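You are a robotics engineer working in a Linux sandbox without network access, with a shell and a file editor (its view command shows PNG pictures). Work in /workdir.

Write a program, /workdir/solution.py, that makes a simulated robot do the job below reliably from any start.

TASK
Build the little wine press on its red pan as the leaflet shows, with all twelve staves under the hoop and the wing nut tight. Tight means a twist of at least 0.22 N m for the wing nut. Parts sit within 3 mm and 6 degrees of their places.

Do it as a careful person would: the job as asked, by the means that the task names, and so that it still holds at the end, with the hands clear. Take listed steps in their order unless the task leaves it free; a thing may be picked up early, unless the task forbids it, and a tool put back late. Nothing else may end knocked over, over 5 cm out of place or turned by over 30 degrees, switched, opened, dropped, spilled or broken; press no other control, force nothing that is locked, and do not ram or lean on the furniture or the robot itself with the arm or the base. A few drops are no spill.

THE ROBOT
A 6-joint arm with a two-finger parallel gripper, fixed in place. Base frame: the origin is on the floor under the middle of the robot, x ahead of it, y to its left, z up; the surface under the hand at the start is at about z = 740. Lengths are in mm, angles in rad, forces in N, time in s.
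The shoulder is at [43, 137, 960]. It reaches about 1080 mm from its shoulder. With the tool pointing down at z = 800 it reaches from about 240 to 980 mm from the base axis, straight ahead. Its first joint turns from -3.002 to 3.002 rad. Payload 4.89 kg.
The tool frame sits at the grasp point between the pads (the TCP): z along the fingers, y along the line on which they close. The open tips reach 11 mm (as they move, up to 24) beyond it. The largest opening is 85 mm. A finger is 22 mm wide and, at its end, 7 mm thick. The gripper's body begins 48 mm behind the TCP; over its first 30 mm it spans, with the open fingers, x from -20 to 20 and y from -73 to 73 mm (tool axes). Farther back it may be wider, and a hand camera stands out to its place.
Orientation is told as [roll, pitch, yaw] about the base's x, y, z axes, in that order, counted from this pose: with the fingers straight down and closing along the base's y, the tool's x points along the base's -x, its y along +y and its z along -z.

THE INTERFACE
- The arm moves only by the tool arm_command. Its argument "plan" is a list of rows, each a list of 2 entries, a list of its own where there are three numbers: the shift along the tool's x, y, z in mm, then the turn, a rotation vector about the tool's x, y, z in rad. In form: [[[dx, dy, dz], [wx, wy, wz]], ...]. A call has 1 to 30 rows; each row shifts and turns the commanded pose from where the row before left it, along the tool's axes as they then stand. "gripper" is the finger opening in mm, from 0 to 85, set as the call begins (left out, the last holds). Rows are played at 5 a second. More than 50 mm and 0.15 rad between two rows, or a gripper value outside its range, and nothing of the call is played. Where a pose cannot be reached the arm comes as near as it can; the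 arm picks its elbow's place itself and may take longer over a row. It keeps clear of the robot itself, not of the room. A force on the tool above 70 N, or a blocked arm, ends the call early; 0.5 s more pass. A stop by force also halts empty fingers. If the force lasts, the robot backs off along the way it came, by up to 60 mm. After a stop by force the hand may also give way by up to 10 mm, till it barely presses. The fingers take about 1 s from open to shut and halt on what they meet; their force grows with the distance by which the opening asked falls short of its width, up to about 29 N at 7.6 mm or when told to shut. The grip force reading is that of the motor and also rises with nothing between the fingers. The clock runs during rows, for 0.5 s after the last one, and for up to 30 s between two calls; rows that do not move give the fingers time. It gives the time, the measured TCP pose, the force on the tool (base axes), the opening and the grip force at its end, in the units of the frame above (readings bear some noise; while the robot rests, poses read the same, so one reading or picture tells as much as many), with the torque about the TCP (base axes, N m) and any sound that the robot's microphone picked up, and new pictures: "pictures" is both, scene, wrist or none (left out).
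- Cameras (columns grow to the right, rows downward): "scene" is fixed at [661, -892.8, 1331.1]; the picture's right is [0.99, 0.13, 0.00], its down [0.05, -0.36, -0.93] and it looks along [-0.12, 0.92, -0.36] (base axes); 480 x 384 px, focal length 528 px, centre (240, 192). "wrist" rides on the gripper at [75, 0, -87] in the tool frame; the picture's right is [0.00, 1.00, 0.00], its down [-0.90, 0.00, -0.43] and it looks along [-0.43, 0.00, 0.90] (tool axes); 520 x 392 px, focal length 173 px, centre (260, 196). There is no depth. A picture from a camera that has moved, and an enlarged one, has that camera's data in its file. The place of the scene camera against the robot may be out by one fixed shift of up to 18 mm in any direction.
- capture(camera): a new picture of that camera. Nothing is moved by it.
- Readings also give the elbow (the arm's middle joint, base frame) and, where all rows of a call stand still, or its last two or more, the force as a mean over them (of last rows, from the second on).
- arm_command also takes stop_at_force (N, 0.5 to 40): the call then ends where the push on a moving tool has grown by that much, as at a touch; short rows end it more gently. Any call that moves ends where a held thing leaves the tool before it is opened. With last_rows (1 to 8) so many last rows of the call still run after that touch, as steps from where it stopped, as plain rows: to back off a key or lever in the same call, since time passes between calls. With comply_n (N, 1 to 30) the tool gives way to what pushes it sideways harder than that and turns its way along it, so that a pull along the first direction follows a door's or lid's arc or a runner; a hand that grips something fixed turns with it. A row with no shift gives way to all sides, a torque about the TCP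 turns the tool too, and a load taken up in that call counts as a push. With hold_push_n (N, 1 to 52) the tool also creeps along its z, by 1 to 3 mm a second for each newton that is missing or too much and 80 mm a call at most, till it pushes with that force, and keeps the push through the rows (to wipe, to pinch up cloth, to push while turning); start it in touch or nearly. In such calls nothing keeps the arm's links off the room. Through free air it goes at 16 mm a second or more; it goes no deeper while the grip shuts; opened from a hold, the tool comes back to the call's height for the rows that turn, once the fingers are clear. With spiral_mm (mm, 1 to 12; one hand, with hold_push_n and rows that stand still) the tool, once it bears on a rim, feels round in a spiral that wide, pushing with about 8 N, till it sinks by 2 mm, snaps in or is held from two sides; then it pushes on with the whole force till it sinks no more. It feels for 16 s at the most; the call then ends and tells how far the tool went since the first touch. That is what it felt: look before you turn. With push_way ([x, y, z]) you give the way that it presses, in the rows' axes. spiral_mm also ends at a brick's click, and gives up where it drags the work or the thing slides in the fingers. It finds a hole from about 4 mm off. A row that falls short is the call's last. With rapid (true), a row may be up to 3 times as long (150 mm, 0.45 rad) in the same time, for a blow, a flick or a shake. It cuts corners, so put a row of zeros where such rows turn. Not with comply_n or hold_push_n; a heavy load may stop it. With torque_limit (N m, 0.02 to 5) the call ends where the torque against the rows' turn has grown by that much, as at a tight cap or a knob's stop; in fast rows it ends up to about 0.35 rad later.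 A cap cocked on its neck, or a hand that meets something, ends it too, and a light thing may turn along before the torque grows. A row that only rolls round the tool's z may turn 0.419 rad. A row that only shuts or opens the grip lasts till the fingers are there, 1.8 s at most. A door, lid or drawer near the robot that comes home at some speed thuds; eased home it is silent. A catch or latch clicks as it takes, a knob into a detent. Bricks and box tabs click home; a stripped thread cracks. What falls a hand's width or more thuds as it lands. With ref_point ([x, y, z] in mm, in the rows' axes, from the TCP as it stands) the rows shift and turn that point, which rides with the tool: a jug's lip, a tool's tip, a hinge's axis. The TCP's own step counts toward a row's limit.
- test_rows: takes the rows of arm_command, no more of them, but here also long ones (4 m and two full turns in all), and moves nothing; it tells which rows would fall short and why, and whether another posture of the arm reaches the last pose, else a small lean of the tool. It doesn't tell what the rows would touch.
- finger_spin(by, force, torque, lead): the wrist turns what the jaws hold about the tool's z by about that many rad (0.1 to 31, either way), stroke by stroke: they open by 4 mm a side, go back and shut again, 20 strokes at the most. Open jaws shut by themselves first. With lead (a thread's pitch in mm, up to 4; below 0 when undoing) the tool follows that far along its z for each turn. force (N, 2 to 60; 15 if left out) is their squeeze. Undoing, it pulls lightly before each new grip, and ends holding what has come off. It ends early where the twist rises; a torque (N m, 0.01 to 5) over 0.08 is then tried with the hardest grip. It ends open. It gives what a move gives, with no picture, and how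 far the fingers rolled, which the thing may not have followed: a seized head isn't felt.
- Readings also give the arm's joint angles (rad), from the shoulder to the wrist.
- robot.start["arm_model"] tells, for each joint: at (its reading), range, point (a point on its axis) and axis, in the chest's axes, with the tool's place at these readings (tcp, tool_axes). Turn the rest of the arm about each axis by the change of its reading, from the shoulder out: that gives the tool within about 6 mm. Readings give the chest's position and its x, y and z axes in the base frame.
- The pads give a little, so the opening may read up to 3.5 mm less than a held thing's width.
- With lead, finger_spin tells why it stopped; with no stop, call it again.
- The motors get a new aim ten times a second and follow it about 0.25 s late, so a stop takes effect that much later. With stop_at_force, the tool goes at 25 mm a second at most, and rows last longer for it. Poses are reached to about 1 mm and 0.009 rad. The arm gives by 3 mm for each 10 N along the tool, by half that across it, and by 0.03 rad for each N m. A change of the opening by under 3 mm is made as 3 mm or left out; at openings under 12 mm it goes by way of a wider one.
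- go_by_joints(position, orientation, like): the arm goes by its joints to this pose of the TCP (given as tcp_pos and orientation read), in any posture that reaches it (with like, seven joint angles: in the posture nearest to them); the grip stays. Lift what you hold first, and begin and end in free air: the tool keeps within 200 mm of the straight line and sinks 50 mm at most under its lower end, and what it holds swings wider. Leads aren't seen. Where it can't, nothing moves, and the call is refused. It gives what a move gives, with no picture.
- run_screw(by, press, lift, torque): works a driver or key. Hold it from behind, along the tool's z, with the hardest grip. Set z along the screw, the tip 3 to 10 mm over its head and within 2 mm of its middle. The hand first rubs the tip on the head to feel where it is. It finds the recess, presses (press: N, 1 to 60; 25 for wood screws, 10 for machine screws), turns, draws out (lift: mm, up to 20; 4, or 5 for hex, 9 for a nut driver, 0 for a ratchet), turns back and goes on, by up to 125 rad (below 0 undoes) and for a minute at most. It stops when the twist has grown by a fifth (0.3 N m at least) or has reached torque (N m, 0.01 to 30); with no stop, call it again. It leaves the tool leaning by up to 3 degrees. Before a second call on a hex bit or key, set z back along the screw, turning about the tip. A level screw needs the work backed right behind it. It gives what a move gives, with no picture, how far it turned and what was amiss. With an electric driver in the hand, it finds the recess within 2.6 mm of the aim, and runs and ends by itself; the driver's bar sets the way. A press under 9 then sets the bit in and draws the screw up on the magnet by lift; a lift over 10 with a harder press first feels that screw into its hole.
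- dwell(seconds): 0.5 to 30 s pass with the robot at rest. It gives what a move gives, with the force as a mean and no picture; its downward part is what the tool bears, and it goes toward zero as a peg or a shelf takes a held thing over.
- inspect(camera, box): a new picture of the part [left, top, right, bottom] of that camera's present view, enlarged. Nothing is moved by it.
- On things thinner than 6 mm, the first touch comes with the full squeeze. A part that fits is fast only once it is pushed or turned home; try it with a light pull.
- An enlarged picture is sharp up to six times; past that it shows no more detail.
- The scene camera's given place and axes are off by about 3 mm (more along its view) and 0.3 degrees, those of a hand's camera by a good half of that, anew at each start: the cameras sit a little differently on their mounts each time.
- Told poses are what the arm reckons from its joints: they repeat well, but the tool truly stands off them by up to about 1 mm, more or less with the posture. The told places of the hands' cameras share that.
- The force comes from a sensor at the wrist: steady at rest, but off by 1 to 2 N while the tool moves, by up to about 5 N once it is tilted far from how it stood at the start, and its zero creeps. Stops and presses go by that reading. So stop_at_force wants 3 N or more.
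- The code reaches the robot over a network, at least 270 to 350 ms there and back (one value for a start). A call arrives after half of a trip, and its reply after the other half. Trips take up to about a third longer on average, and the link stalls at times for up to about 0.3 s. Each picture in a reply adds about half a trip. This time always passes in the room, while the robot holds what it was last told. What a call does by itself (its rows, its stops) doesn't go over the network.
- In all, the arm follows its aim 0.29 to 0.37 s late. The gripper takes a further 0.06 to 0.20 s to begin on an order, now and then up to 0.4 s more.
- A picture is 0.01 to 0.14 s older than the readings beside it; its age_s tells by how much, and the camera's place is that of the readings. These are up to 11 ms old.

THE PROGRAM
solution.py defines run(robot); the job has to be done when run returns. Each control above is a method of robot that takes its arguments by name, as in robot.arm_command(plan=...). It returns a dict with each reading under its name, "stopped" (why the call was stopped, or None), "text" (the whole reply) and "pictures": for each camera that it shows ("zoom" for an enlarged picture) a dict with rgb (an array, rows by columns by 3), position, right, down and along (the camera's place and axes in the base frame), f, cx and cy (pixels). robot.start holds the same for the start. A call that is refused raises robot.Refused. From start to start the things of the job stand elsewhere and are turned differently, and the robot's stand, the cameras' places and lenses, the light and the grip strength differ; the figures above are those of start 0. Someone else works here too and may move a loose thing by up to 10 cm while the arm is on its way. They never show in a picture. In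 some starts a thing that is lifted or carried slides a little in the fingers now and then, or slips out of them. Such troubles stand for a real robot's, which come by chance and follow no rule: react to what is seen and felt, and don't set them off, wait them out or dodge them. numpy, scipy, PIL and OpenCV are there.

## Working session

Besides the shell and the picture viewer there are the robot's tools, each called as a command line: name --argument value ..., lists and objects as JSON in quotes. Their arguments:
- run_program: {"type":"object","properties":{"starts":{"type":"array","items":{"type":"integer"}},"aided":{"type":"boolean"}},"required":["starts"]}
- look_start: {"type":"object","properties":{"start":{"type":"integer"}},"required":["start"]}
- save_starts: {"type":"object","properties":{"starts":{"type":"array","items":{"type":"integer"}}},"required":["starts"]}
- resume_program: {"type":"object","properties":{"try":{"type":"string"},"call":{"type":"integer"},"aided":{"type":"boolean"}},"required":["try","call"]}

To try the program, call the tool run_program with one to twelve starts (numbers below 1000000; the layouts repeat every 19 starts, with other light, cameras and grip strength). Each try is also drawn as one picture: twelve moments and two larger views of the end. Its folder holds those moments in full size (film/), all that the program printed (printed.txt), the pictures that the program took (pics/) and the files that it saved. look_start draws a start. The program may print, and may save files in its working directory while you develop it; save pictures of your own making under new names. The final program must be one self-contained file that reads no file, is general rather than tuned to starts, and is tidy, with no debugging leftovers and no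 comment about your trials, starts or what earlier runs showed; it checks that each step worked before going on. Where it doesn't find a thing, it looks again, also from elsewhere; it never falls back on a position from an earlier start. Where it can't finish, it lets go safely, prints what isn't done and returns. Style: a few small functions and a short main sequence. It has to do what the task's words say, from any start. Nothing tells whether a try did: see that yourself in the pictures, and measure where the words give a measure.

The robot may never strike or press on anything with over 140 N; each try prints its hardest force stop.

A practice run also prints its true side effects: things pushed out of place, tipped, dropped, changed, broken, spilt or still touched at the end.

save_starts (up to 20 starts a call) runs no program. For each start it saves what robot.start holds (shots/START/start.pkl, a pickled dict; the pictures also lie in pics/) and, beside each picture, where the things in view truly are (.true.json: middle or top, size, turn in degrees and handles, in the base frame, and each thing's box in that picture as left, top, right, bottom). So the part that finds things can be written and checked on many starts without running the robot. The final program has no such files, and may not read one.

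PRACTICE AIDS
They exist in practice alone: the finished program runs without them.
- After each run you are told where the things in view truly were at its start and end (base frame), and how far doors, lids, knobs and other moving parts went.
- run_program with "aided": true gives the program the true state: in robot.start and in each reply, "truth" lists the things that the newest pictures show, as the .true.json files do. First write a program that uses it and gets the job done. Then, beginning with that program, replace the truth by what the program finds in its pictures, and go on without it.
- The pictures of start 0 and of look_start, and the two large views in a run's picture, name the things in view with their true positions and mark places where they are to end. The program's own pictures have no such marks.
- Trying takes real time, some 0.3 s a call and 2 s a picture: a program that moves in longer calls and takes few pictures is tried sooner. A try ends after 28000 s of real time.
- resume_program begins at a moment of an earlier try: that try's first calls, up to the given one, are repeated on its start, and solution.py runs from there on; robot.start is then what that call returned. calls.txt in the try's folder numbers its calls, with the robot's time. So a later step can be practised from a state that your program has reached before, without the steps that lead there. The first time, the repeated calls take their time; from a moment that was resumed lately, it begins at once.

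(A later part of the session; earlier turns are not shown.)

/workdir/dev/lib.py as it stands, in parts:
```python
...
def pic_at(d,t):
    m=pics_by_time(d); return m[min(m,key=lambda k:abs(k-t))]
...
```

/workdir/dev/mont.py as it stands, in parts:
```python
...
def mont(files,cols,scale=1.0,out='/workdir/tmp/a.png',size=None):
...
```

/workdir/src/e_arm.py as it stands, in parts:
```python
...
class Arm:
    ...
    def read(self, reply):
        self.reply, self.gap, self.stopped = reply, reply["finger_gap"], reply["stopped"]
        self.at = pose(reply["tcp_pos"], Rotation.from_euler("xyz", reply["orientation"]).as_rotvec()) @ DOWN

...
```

run_program --starts '[40,41,42,43]'

```text
start 40: the program ran to its end; ended at 1058 s after 426 calls; force stops 0; side effects: none; picture: runs/023_start40/film.png
truly, at the start (base frame, mm): press pan middle [627.0, -148.0, 810.0], turned 96.0 degrees; oak stave middle [746.0, 268.0, 792.0], turned -92.0 degrees; oak stave middle [744.0, 204.0, 792.0], turned -92.0 degrees; oak stave middle [742.0, 139.0, 792.0], turned -92.0 degrees; oak stave middle [740.0, 74.0, 792.0], turned -92.0 degrees; oak stave middle [681.0, 270.0, 792.0], turned -92.0 degrees; oak stave middle [679.0, 205.0, 792.0], turned -92.0 degrees; oak stave middle [677.0, 141.0, 792.0], turned -92.0 degrees; oak stave middle [675.0, 76.0, 792.0], turned -92.0 degrees; oak stave middle [616.0, 272.0, 792.0], turned -92.0 degrees; oak stave middle [614.0, 207.0, 792.0], turned -92.0 degrees; oak stave middle [612.0, 142.0, 792.0], turned -92.0 degrees; oak stave middle [610.0, 77.0, 792.0], turned -92.0 degrees; half-moon board middle [469.0, -375.0, 766.0], turned 152.0 degrees; pale block middle [558.0, 143.0, 759.0], turned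 -6.0 degrees; half-moon board middle [458.0, -526.0, 765.0], turned -109.0 degrees
truly, at the end (base frame, mm): press pan middle [627.0, -148.0, 810.0], turned 96.0 degrees; oak stave middle [637.0, -95.0, 817.0], turned 156.0 degrees; oak stave middle [667.0, -173.0, 817.0], turned 66.0 degrees; oak stave middle [588.0, -205.0, 818.0], turned 156.0 degrees; oak stave middle [557.0, -125.0, 817.0], turned -114.0 degrees; oak stave middle [661.0, -114.0, 817.0], turned 126.0 degrees; oak stave middle [647.0, -198.0, 817.0], turned -144.0 degrees; oak stave middle [577.0, -101.0, 817.0], turned 36.0 degrees; oak stave middle [618.0, -209.0, 817.0], turned -174.0 degrees; oak stave middle [553.0, -155.0, 817.0], turned 96.0 degrees; oak stave middle [606.0, -90.0, 817.0], turned 6.0 degrees; brass washer middle [613.0, -149.0, 846.0], turned 88.0 degrees; iron hoop middle [613.0, -150.0, 855.0], turned 104.0 degrees; wing nut middle [567.0, -574.0, 753.0], turned -139.0 degrees; hoop board middle [620.0, -421.0, 745.0], turned -88.0 degrees
8.3 [0.2, -0.3, -1.8, 0.5, 0.1, -0.1]
 770 held 0.44 0.91 gap 18.3 [0.2, -1.7, -1.1, -5.2, 0.1, -0.2]
 770 guide 0.73 [0.3, -0.0, 0.1, -0.0, -0.0, 0.0]
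 774 down [-0.28, -0.69, -0.26] [0.2, -0.4, -1.9] True
 778 lies 0.94 [-0.0, 0.3, -0.1, 0.0, 0.0, -0.1]
 778 == step 18
 783 seen brass washer 0.92 [0.1, -0.3, -0.0, -0.8, 0.5, 3.0]
 783 plan True 0.07 width 32 tilts [3, 0]
 787 last 0.85 [0.2, -0.1, 0.1, -0.4, -2.1, -0.5]
 793 grip 29.6 [0.4, 0.7, 0.1, -0.1, 0.2, -0.2]
 799 held 0.82 0.85 gap 29.6 [-0.0, -0.2, -0.1, 0.0, -0.0, 0.0]
 799 guide 0.71 [-0.2, -0.0, 0.5, 0.0, 0.0, 0.0]
 805 down [0.49, 0.31, -0.34] [0.0, -0.2, 0.6] True
 808 lies 0.96 [0.5, 0.4, 0.1, -0.0, 0.0, -0.0]
 808 == step 19
 814 seen wing nut 0.76 [1.0, -0.2, -0.1, -1.2, -1.6, -2.2]
wing nut: the fingers find no room round it; trying again
 816 seen wing nut 0.77 [-0.2, -0.2, 0.4, -1.1, 0.6, -0.7]
wing nut: the fingers find no room round it; trying again
 819 seen wing nut 0.79 [0.1, 0.1, -0.1, -0.2, -0.6, -0.4]
wing nut: the fingers find no room round it; trying again
 858 stock 0.68
boards [[616.0, 175.0], [618.0, -420.0]] [0.36 0.48 0.48]
racked [0.18, 0.2, 0.2, 0.21, 0.21, 0.21, 0.22, 0.22, 0.22, 0.24, 0.26, 0.28]
wing nut [0.68, 0.28]; 
 895 seen wing nut 0.76 [0.9, -0.6, 0.6, -2.2, -1.3, -1.6]
wing nut: the fingers find no room round it; trying again
 898 seen wing nut 0.78 [0.1, 0.1, -0.2, -0.2, -0.7, -0.6]
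wing nut: the fingers find no room round it; trying again
 901 seen wing nut 0.76 [-0.2, -0.0, -0.0, -0.6, 0.6, -0.2]
wing nut: the fingers find no room round it; trying again
 937 stock 0.63
boards [[616.0, 175.0], [618.0, -420.0]] [0.23 0.49 0.49]
racked [0.2, 0.2, 0.2, 0.21, 0.21, 0.22, 0.22, 0.23, 0.23, 0.24, 0.27, 0.3]
wing nut [0.65, 0.24]; 
 976 seen wing nut 0.74 [1.1, -0.5, 0.0, -1.6, -1.5, -2.3]
wing nut: the fingers find no room round it; trying again
 979 seen wing nut 0.77 [-0.1, -0.2, 0.1, -0.9, 0.1, -0.7]
wing nut: the fingers find no room round it; trying again
 981 seen wing nut 0.79 [-0.1, -0.0, 0.1, -0.3, 0.3, -0.2]
wing nut: the fingers find no room round it; trying again
1018 stock 0.66
boards [[616.0, 175.0], [618.0, -420.0]] [0.36 0.47 0.47]
racked [0.16, 0.17, 0.17, 0.18, 0.19, 0.2, 0.2, 0.22, 0.22, 0.24, 0.25, 0.29]
wing nut [0.68, 0.26]; 
1055 seen wing nut 0.74 [0.9, -0.3, -0.3, -1.3, -2.0, -1.7]
wing nut: the fingers find no room round it; trying again
Stopped: the wing nut could not be put in its place. Not done: wing nut, tightening the wing nut.

start 41: the program ran to its end; ended at 827 s after 291 calls; force stops 0; side effects: none; picture: runs/023_start41/film.png
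truly, at the start (base frame, mm): press pan middle [524.0, 483.0, 810.0], turned -133.0 degrees; oak stave middle [336.0, 866.0, 792.0], turned -45.0 degrees; oak stave middle [382.0, 820.0, 792.0], turned -45.0 degrees; oak stave middle [428.0, 774.0, 792.0], turned -45.0 degrees; oak stave middle [474.0, 728.0, 792.0], turned -45.0 degrees; oak stave middle [290.0, 820.0, 792.0], turned -45.0 degrees; oak stave middle [336.0, 774.0, 792.0], turned -45.0 degrees; oak stave middle [382.0, 728.0, 792.0], turned -45.0 degrees; oak stave middle [428.0, 682.0, 792.0], turned -45.0 degrees; oak stave middle [244.0, 774.0, 792.0], turned -45.0 degrees; oak stave middle [290.0, 728.0, 792.0], turned -45.0 degrees; oak stave middle [336.0, 682.0, 792.0], turned -45.0 degrees; oak stave middle [382.0, 636.0, 792.0], turned -45.0 degrees; half-moon board middle [592.0, 235.0, 766.0], turned 45.0 degrees; pale block middle [364.0, 904.0, 755.0], turned 24.0 degrees; half-moon board middle [703.0, 125.0, 766.0], turned -34.0 degrees
truly, at the end (base frame, mm): press pan middle [524.0, 483.0, 810.0], turned -133.0 degrees; oak stave middle [336.0, 866.0, 792.0], turned -45.0 degrees; oak stave middle [382.0, 820.0, 792.0], turned -45.0 degrees; oak stave middle [428.0, 774.0, 792.0], turned -45.0 degrees; oak stave middle [474.0, 728.0, 792.0], turned -45.0 degrees; oak stave middle [290.0, 820.0, 792.0], turned -45.0 degrees; oak stave middle [336.0, 774.0, 792.0], turned -45.0 degrees; oak stave middle [382.0, 728.0, 792.0], turned -45.0 degrees; oak stave middle [428.0, 682.0, 792.0], turned -45.0 degrees; oak stave middle [244.0, 774.0, 792.0], turned -45.0 degrees; oak stave middle [290.0, 728.0, 792.0], turned -45.0 degrees; oak stave middle [336.0, 682.0, 792.0], turned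 -45.0 degrees; oak stave middle [382.0, 636.0, 792.0], turned -45.0 degrees; half-moon board middle [515.0, 492.0, 791.0], turned 48.0 degrees; pale block middle [364.0, 904.0, 755.0], turned 24.0 degrees; half-moon board middle [555.0, 457.0, 791.0], turned -133.0 degrees
pale block: the fingers find no room round it; trying again
 470 seen pale block 0.8 [0.1, -0.0, 0.0, -0.1, 0.2, -0.1]
pale block: the fingers find no room round it; trying again
 513 stock 0.42
boards [[316.0, 707.0], [733.0, 291.0]] [0.13 0.36 0.36]
racked [0.43, 0.45, 0.45, 0.46, 0.47, 0.47, 0.49, 0.51, 0.52, 0.55, 0.59, 0.6]
hoop [0.45, 0.17]; red plate [0.48, -0.02]; wing nut [0.36, 0.11]; brass washer [0.46, 0.23]; pale block [0.25, 0.25]; 
 553 seen pale block 0.09 [-1.2, 0.6, 0.2, -0.2, 0.2, -1.8]
 567 candidates [(0.45, 0.34, [537.0, 302.0, 768.0])]
 572 seen pale block 0.2 [-0.1, -3.2, -1.4, -0.9, -1.2, -0.2]
 572 candidates []
pale block: it is not near where it was; trying again
 618 stock 0.4
boards [[317.0, 708.0], [732.0, 290.0]] [0.15 0.38 0.38]
racked [0.44, 0.48, 0.5, 0.51, 0.51, 0.51, 0.52, 0.53, 0.55, 0.56, 0.6, 0.62]
hoop [0.45, 0.03]; red plate [0.47, 0.0]; wing nut [0.36, 0.27]; brass washer [0.46, 0.36]; pale block [0.64, 0.29]; 
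 654 seen pale block 0.77 [1.2, 0.4, 0.7, 0.4, 1.1, -0.1]
pale block: the fingers find no room round it; trying again
 657 seen pale block 0.75 [-0.0, 1.0, 0.0, -0.0, 0.7, -0.0]
pale block: the fingers find no room round it; trying again
 702 stock 0.42
boards [[315.0, 708.0], [731.0, 291.0]] [0.14 0.36 0.36]
racked [0.43, 0.44, 0.47, 0.48, 0.49, 0.49, 0.49, 0.54, 0.54, 0.56, 0.58, 0.61]
hoop [0.46, 0.19]; red plate [0.47, -0.0]; wing nut [0.38, 0.16]; brass washer [0.54, 0.33]; pale block [0.56, 0.31]; 
 737 seen pale block 0.8 [1.8, -2.0, 0.6, 0.2, 0.2, -1.0]
pale block: the fingers find no room round it; trying again
 740 seen pale block 0.81 [0.1, 0.1, 0.2, 0.0, 0.2, -0.1]
pale block: the fingers find no room round it; trying again
 743 seen pale block 0.8 [-0.4, -0.1, -0.0, -0.1, 0.1, -0.0]
pale block: the fingers find no room round it; trying again
 789 stock 0.44
boards [[317.0, 709.0], [734.0, 293.0]] [0.14 0.35 0.36]
racked [0.42, 0.43, 0.48, 0.49, 0.5, 0.51, 0.51, 0.52, 0.53, 0.53, 0.58, 0.58]
hoop [0.51, 0.06]; red plate [0.34, 0.08]; wing nut [0.46, 0.16]; brass washer [0.41, 0.37]; pale block [0.54, 0.27]; 
 824 seen pale block 0.75 [1.2, -1.2, 0.4, -1.3, 0.4, 2.6]
pale block: the fingers find no room round it; trying again
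Stopped: the pale block could not be put in its place. Not done: pale block, red plate, oak stave, oak stave, oak stave, oak stave, oak stave, oak stave, oak stave, oak stave, oak stave, oak stave, oak stave, oak stave, hoop, brass washer, wing nut, tightening the wing nut.

start 42: the program ran to its end; ended at 317 s after 125 calls; force stops 0; side effects: none; picture: runs/023_start42/film.png
truly, at the start (base frame, mm): press pan middle [279.0, -452.0, 810.0], turned 122.0 degrees; oak stave middle [640.0, -238.0, 792.0], turned -132.0 degrees; oak stave middle [597.0, -286.0, 792.0], turned -132.0 degrees; oak stave middle [553.0, -334.0, 792.0], turned -132.0 degrees; oak stave middle [510.0, -382.0, 792.0], turned -132.0 degrees; oak stave middle [592.0, -194.0, 792.0], turned -132.0 degrees; oak stave middle [549.0, -242.0, 792.0], turned -132.0 degrees; oak stave middle [505.0, -291.0, 792.0], turned -132.0 degrees; oak stave middle [461.0, -339.0, 792.0], turned -132.0 degrees; oak stave middle [544.0, -150.0, 792.0], turned -132.0 degrees; oak stave middle [500.0, -199.0, 792.0], turned -132.0 degrees; oak stave middle [457.0, -247.0, 792.0], turned -132.0 degrees; oak stave middle [413.0, -295.0, 792.0], turned -132.0 degrees; half-moon board middle [20.0, -543.0, 766.0], turned 149.0 degrees; pale block middle [609.0, -123.0, 755.0], turned 133.0 degrees; half-moon board middle [-105.0, -683.0, 766.0], turned -150.0 degrees
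truly, at the end (base frame, mm): press pan middle [279.0, -452.0, 810.0], turned 122.0 degrees; oak stave middle [510.0, -382.0, 792.0], turned -132.0 degrees; oak stave middle [592.0, -194.0, 792.0], turned -132.0 degrees; oak stave middle [549.0, -242.0, 792.0], turned -132.0 degrees; oak stave middle [461.0, -339.0, 792.0], turned -132.0 degrees; oak stave middle [544.0, -150.0, 792.0], turned -132.0 degrees; oak stave middle [500.0, -199.0, 792.0], turned -132.0 degrees; oak stave middle [457.0, -247.0, 792.0], turned -132.0 degrees; oak stave middle [413.0, -295.0, 792.0], turned -132.0 degrees; half-moon board middle [20.0, -543.0, 766.0], turned 149.0 degrees; pale block middle [609.0, -123.0, 755.0], turned 133.0 degrees; half-moon board middle [-105.0, -683.0, 766.0], turned -150.0 degrees; pale block middle [457.0, -78.0, 759.0], turned -134.0 degrees; pressure plate middle [75.0, -846.0, 760.0], turned -24.0 degrees; brass washer middle [23.0, -748.0, 754.0], turned -135.0 degrees; iron hoop middle [153.0, -674.0, 758.0], turned -135.0 degrees
 0.41]; brass washer [0.83, 0.2]; pale block [0.88, 0.74, 0.22]; 
  98 seen half-moon board 0.83 [0.1, 0.2, -1.0, 0.7, 0.1, -0.0]
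  98 plan True 0.55 width 72 tilts [7, 8]
half-moon board: the arm did not get there (None); trying again
half-moon board: the arm did not get there (None); trying again
half-moon board: the arm did not get there (None); trying again
 132 stock 0.75
boards [[481.0, -225.0], [74.0, -670.0]] [0.34 0.66 0.66]
racked [0.7, 0.7, 0.72, 0.73, 0.74, 0.74, 0.75, 0.76, 0.78, 0.78, 0.79, 0.82]
hoop [0.87, 0.21]; half-moon board [0.76, 0.73, 0.3]; red plate [0.77, 0.08]; wing nut [0.6, 0.38]; brass washer [0.81, 0.48]; pale block [0.86, 0.83, 0.45]; 
 169 seen half-moon board 0.82 [0.4, -0.2, -0.6, 0.6, -0.3, 0.1]
 169 plan True 0.55 width 72 tilts [7, 8]
half-moon board: the arm did not get there (None); trying again
half-moon board: the arm did not get there (None); trying again
half-moon board: the arm did not get there (None); trying again
 202 stock 0.8
boards [[481.0, -225.0], [73.0, -669.0]] [0.18 0.65 0.65]
racked [0.69, 0.69, 0.69, 0.71, 0.71, 0.72, 0.72, 0.73, 0.75, 0.76, 0.77, 0.78]
hoop [0.89, 0.17]; half-moon board [0.76, 0.75, 0.35]; red plate [0.78, 0.1]; wing nut [0.62, 0.3]; brass washer [0.87, 0.43]; pale block [0.82, 0.79, 0.33]; 
 239 seen half-moon board 0.81 [0.3, -0.4, -0.5, 0.5, -0.0, 0.0]
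 239 plan True 0.55 width 72 tilts [7, 8]
half-moon board: the arm did not get there (None); trying again
 244 seen half-moon board 0.81 [0.2, 0.0, -0.2, 0.2, 0.0, 0.0]
 244 plan True 0.55 width 72 tilts [7, 8]
half-moon board: the arm did not get there (None); trying again
half-moon board: the arm did not get there (None); trying again
 276 stock 0.78
boards [[481.0, -225.0], [73.0, -669.0]] [0.18 0.66 0.66]
racked [0.69, 0.72, 0.72, 0.73, 0.74, 0.74, 0.74, 0.76, 0.76, 0.77, 0.78, 0.78]
hoop [0.88, 0.23]; half-moon board [0.72, 0.71, 0.38]; red plate [0.78, 0.11]; wing nut [0.62, 0.31]; brass washer [0.83, 0.53]; pale block [0.88, 0.73, 0.47]; 
 313 seen half-moon board 0.85 [0.4, 0.1, -0.9, 0.4, 0.4, 0.2]
 313 plan True 0.55 width 72 tilts [7, 8]
half-moon board: the arm did not get there (None); trying again
Stopped: the half-moon board could not be put in its place. Not done: half-moon board, half-moon board, pale block, pale block, red plate, oak stave, oak stave, oak stave, oak stave, oak stave, oak stave, oak stave, oak stave, oak stave, oak stave, oak stave, oak stave, hoop, brass washer, wing nut, tightening the wing nut.

start 43: the program ran to its end; ended at 1050 s after 431 calls; force stops 0; side effects: none; picture: runs/023_start43/film.png
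truly, at the start (base frame, mm): press pan middle [541.0, 371.0, 810.0], turned -67.0 degrees; oak stave middle [363.0, 745.0, 792.0], turned -46.0 degrees; oak stave middle [408.0, 698.0, 792.0], turned -46.0 degrees; oak stave middle [453.0, 652.0, 792.0], turned -46.0 degrees; oak stave middle [498.0, 605.0, 792.0], turned -46.0 degrees; oak stave middle [316.0, 700.0, 792.0], turned -46.0 degrees; oak stave middle [361.0, 653.0, 792.0], turned -46.0 degrees; oak stave middle [407.0, 606.0, 792.0], turned -46.0 degrees; oak stave middle [452.0, 560.0, 792.0], turned -46.0 degrees; oak stave middle [270.0, 655.0, 792.0], turned -46.0 degrees; oak stave middle [315.0, 608.0, 792.0], turned -46.0 degrees; oak stave middle [360.0, 561.0, 792.0], turned -46.0 degrees; oak stave middle [405.0, 515.0, 792.0], turned -46.0 degrees; half-moon board middle [651.0, 144.0, 766.0], turned -45.0 degrees; pale block middle [148.0, 583.0, 759.0], turned 8.0 degrees; half-moon board middle [755.0, -37.0, 764.0], turned 97.0 degrees
truly, at the end (base frame, mm): press pan middle [541.0, 371.0, 810.0], turned -67.0 degrees; oak stave middle [562.0, 437.0, 817.0], turned 173.0 degrees; oak stave middle [615.0, 370.0, 817.0], turned -98.0 degrees; oak stave middle [547.0, 318.0, 817.0], turned 173.0 degrees; oak stave middle [496.0, 384.0, 817.0], turned 82.0 degrees; oak stave middle [603.0, 341.0, 817.0], turned -127.0 degrees; oak stave middle [519.0, 330.0, 817.0], turned 143.0 degrees; oak stave middle [508.0, 413.0, 817.0], turned 52.0 degrees; oak stave middle [610.0, 400.0, 817.0], turned -67.0 degrees; oak stave middle [578.0, 322.0, 817.0], turned -157.0 degrees; oak stave middle [532.0, 433.0, 817.0], turned 23.0 degrees; brass washer middle [555.0, 377.0, 846.0], turned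 76.0 degrees; iron hoop middle [555.0, 377.0, 854.0], turned 49.0 degrees; wing nut middle [847.0, 126.0, 763.0], turned 161.0 degrees; hoop board middle [776.0, 178.0, 745.0], turned -45.0 degrees
 0.2, -0.5, 0.1]
 757 grip 19.2 [-0.3, -0.4, -2.4, 0.5, -0.1, -0.2]
 763 held 0.4 0.89 gap 19.2 [-0.9, -1.5, -0.6, -4.5, -0.2, 0.8]
 763 guide 0.67 [-0.0, -0.1, 0.2, 0.0, -0.0, -0.0]
 768 down [0.76, -0.41, -0.63] [-0.4, -0.2, -1.2] True
 772 lies 0.92 [-0.3, -0.1, -0.1, -0.1, 0.0, 0.3]
 772 == step 18
 776 seen brass washer 0.91 [0.1, -0.1, -0.0, -0.8, -0.1, 2.3]
 776 plan True 0.08 width 32 tilts [3, 0]
 780 last 0.79 [0.2, -0.1, 0.7, -0.1, -2.4, -0.5]
 786 grip 31.6 [0.5, 0.5, -0.1, 0.4, 0.1, 0.1]
 793 held 0.79 0.81 gap 31.6 [-0.1, -0.1, 0.7, 0.0, -0.0, 0.0]
 793 guide 0.7 [-0.1, -0.1, 0.4, -0.0, -0.0, -0.1]
 798 down [0.09, 0.07, 0.4] [0.1, 0.1, 1.5] True
 801 lies 0.94 [0.2, 0.0, 0.1, -0.0, -0.0, 0.2]
 801 == step 19
 806 seen wing nut 0.64 [-3.8, 0.2, 0.0, 0.9, -0.3, 0.8]
wing nut: the fingers find no room round it; trying again
 809 seen wing nut 0.66 [-0.1, 0.1, 0.1, -0.0, 0.1, 0.5]
wing nut: the fingers find no room round it; trying again
 811 seen wing nut 0.67 [-0.0, 0.1, -0.0, 0.0, 0.0, 0.5]
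wing nut: the fingers find no room round it; trying again
 849 stock 0.6
boards [[341.0, 588.0], [776.0, 178.0]] [0.19 0.46 0.46]
racked [0.14, 0.16, 0.16, 0.18, 0.2, 0.2, 0.21, 0.24, 0.25, 0.26, 0.3, 0.32]
wing nut [0.62, 0.13]; 
 886 seen wing nut 0.7 [0.2, 0.2, -0.6, 1.0, -1.4, 1.0]
wing nut: the fingers find no room round it; trying again
 888 seen wing nut 0.69 [-0.0, 0.1, 0.3, 0.4, -0.2, 0.2]
wing nut: the fingers find no room round it; trying again
 891 seen wing nut 0.7 [0.1, 0.2, 0.0, 0.2, 0.0, 0.2]
wing nut: the fingers find no room round it; trying again
 928 stock 0.53
boards [[341.0, 588.0], [776.0, 178.0]] [0.19 0.43 0.43]
racked [0.15, 0.15, 0.16, 0.16, 0.18, 0.18, 0.18, 0.18, 0.21, 0.22, 0.23, 0.25]
wing nut [0.6, 0.25]; 
 968 seen wing nut 0.71 [0.2, 0.1, -0.1, 0.8, -1.0, 1.3]
wing nut: the fingers find no room round it; trying again
 971 seen wing nut 0.71 [0.2, 0.2, 0.1, 0.2, -0.6, 0.4]
wing nut: the fingers find no room round it; trying again
 973 seen wing nut 0.72 [-0.2, 0.1, -0.1, 0.2, 0.6, 0.3]
wing nut: the fingers find no room round it; trying again
1010 stock 0.54
boards [[341.0, 588.0], [776.0, 178.0]] [0.33 0.43 0.44]
racked [0.12, 0.13, 0.16, 0.16, 0.17, 0.18, 0.19, 0.2, 0.23, 0.23, 0.26, 0.26]
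wing nut [0.63, 0.2]; 
1048 seen wing nut 0.72 [0.1, 0.2, -0.7, 1.2, -1.2, 1.2]
wing nut: the fingers find no room round it; trying again
Stopped: the wing nut could not be put in its place. Not done: wing nut, tightening the wing nut.
```

```bash
cd /workdir; for s in 40 43; do echo == $s; grep -c . runs/023_start$s/printed.txt; grep "trying\|push\|spiral\|candid\|touched" runs/023_start$s/printed.txt | grep -v "wing nut" | cut -c1-140; grep " lies" runs/023_start$s/printed.txt | head -5; done; echo == 41; sed -n 1,45p runs/023_start41/printed.txt | cut -c1-170; echo == 42; sed -n 1,9p runs/023_start42/printed.txt | cut -c1-200; awk '$2>90 && $2<112' runs/023_start42/calls.txt | tr '\n' ';'
```

```text
== 40
212
 415 push [0.65, -0.06, -1.6] [-1.6, 0.5, 7.7] None
 133 lies 0.86 [0.0, 0.6, -0.6, 0.2, -0.1, 0.3]
 166 lies 0.8 [-0.5, -0.8, -0.7, -0.1, 0.0, 0.1]
 198 lies 0.91 [0.2, 0.2, 0.1, -0.0, 0.0, -0.2]
 230 lies 0.9 [0.4, -0.1, -0.1, -0.0, -0.0, 0.4]
 262 lies 0.91 [0.3, 0.2, 0.4, -0.0, -0.0, 0.2]
== 43
216
 138 push [-0.53, -0.23, 14.82] [-0.9, -0.9, 8.9] None
 141 spiral [-0.23, 0.27, 0.12] [0.8, -1.1, 1.3] stopped in row 12: it sank and bears again, or is 
 393 push [-0.14, -0.38, -0.77] [-1.8, -1.4, 9.5] None
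 464 push [-0.35, 0.39, -0.32] [-2.0, -0.9, 7.0] None
 588 push [-0.26, -0.3, 1.98] [-1.5, -0.7, 7.5] None
 145 lies 0.86 [0.3, -0.1, -0.6, 0.5, -0.1, -0.1]
 189 lies 0.8 [-0.1, 0.8, -0.7, -0.2, -0.0, -0.0]
 230 lies 0.89 [-0.4, 0.6, 0.1, 0.0, 0.0, -0.1]
 263 lies 0.87 [1.2, -0.9, 0.1, -0.0, -0.0, -0.2]
 294 lies 0.87 [0.8, 0.3, 0.5, 0.1, -0.1, 0.0]
== 41
pan? [535. 474. 742.] 0.67
pan [535.97 473.29 740.14] 0.75 [0.07 0.42 0.42]
  30 == step 0
  68 stock 0.43
boards [[316.0, 709.0], [509.0, 483.0]] [0.12 0.15 0.35]
racked [0.43, 0.44, 0.46, 0.49, 0.49, 0.5, 0.52, 0.53, 0.54, 0.55, 0.55, 0.59]
hoop [0.12, 0.1]; half-moon board [0.2, 0.19, 0.13]; red plate [0.16, 0.02]; wing nut [0.17, 0.17]; brass washer [0.16, 0.11]; pale block [0.54, 0.43]; 
 105 seen half-moon board 0.26 [-2.2, -4.3, 2.6, -5.6, 0.4, -1.0]
 118 candidates [(0.43, 0.36, [591.0, 237.0, 755.0]), (0.4, -0.06, [702.0, 123.0, 749.0])]
 126 seen half-moon board 0.61 [0.3, 2.8, -3.2, 16.2, 0.4, 1.0]
half-moon board: the fingers find no room round it; trying again
 133 seen half-moon board 0.31 [3.5, 2.3, -0.4, 0.4, 0.6, 1.3]
 148 candidates []
 148 candidates []
half-moon board: it is not near where it was; trying again
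 221 stock 0.42
boards [[317.0, 708.0], [733.0, 291.0]] [0.15 0.37 0.37]
racked [0.39, 0.43, 0.48, 0.52, 0.52, 0.53, 0.53, 0.53, 0.55, 0.57, 0.57, 0.6]
hoop [0.42, 0.17]; half-moon board [0.58, 0.47, 0.28]; red plate [0.42, 0.11]; wing nut [0.4, 0.11]; brass washer [0.48, 0.37]; pale block [0.34, 0.31, 0.31]; 
 261 seen half-moon board 0.81 [0.2, 0.9, -1.6, 0.0, -1.2, -0.5]
 261 plan True 0.64 width 72 tilts [8, 8]
 264 last 0.86 [-0.2, 0.3, -1.7, 0.8, 1.0, 0.3]
 270 grip 72.0 [0.5, -0.1, -1.1, -0.2, 0.2, -0.0]
 276 held 0.77 0.82 gap 72.0 [-0.3, 0.6, -0.4, -0.1, -0.2, -0.2]
 276 guide 0.84 [0.5, 0.2, 0.6, -0.0, -0.0, 0.0]
 283 down [0.18, 0.63, -0.49] [0.5, 0.2, 1.3] True
 287 lies 0.77 [0.9, 0.6, -0.3, -0.0, -0.1, 0.3]
 287 == step 1
 293 seen half-moon board 0.73 [-3.7, 0.8, 0.7, -0.0, -0.5, 0.1]
 293 plan True 0.58 width 72 tilts [8, 8]
 296 last 0.8 [-1.7, 0.0, 3.0, -0.1, 2.1, 0.3]
 296 plan True 0.58 width 72 tilts [8, 8]
 299 last 0.8 [-0.1, 0.1, -0.1, -0.0, -0.5, -0.1]
 305 grip 72.0 [-0.6, -0.2, -0.6, 0.1, 0.1, -0.0]
 312 held 0.84 0.86 gap 72.0 [-0.2, 0.2, -0.4, -0.0, -0.0, -0.0]
 312 guide 0.88 [0.0, 0.2, 0.1, 0.0, -0.0, -0.0]
 320 down [0.22, 0.34, -0.13] [-0.7, -0.2, 0.3] True
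 324 lies 0.85 [-1.0, -0.4, -0.6, -0.1, 0.0, -0.3]
 324 == step 2
 330 seen pale block 0.26 [2.1, 0.0, 2.3, 0.5, -2.9, -0.4]
 344 candidates []
 344 candidates []
pale block: it is not near where it was; trying again
 389 stock 0.41
boards [[317.0, 708.0], [732.0, 291.0]] [0.14 0.37 0.37]
== 42
pan? [ 266. -458.  740.] 0.89
pan [ 266.57 -459.5   739.11] 0.85 [0.09 0.42 0.42]
  30 == step 0
  62 stock 0.78
boards [[481.0, -225.0], [73.0, -670.0]] [0.17 0.17 0.65]
racked [0.67, 0.69, 0.7, 0.71, 0.72, 0.73, 0.74, 0.75, 0.76, 0.76, 0.77, 0.77]
hoop [0.87, 0.23]; half-moon board [0.74, 0.68, 0.25]; red plate [0.81, 0.08]; wing nut [0.64, 0.41]; brass washer [0.83, 0.2]; pale block [0.88, 0.74, 0.22]; 
  98 seen half-moon board 0.83 [0.1, 0.2, -1.0, 0.7, 0.1, -0.0]
  98 plan True 0.55 width 72 tilts [7, 8]
36 98.1 s arm_command;37 98.4 s inspect;38 100.6 s arm_command;39 102.4 s arm_command;40 103.6 s arm_command;41 104.7 s arm_command;42 105.8 s arm_command;43 106.1 s inspect;44 107.4 s arm_command;45 107.7 s inspect;46 109.0 s arm_command;47 109.3 s inspect;
```

```bash
cd /workdir && python3 - <<'E'
exec(open('/workdir/dev/lib.py').read())
R='/workdir/runs/023_start'
mont([pic_at(R+'40',814),pic_at(R+'43',806),pic_at(R+'41',470),R+'41/film/'+sorted(__import__('os').listdir(R+'41/film'))[5],pic_at(R+'42',98),R+'42/film/'+sorted(__import__('os').listdir(R+'42/film'))[4]],3,1)
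E
```

```text
(no output)
```

View /workdir/tmp/a.png

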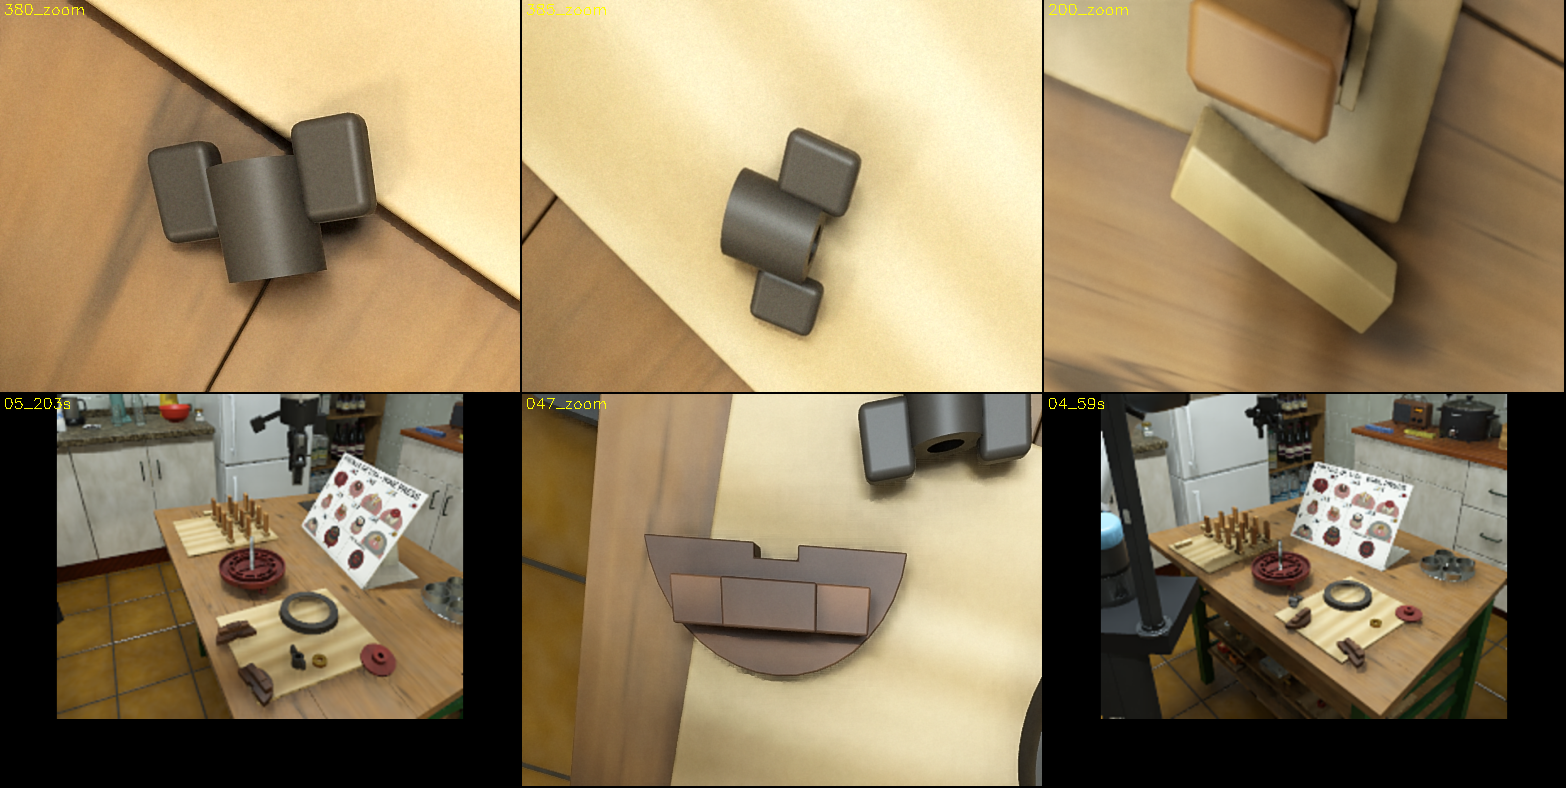

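```bash
cd /workdir; ls; wc -l src/*.py dev/*.py
```

```text
__pycache__
dev
pics
runs
shots
solution.py
src
start0
tmp
  188 src/a_geo.py
  116 src/b_parts.py
  152 src/c_fit.py
   67 src/d_find.py
  170 src/e_arm.py
   56 src/f_pan.py
  137 src/g_bench.py
   68 src/h_plan.py
  344 src/i_work.py
   51 dev/base0.py
   29 dev/dims.py
   14 dev/inhand.py
   57 dev/lib.py
    6 dev/mkres.py
   15 dev/mont.py
    3 dev/show.py
   13 dev/t_survey.py
   37 dev/viz.py
   11 dev/x_a.py
   36 dev/x_nut.py
    7 dev/x_r.py
   18 dev/x_state.py
   13 dev/x_survey.py
 1608 total
```

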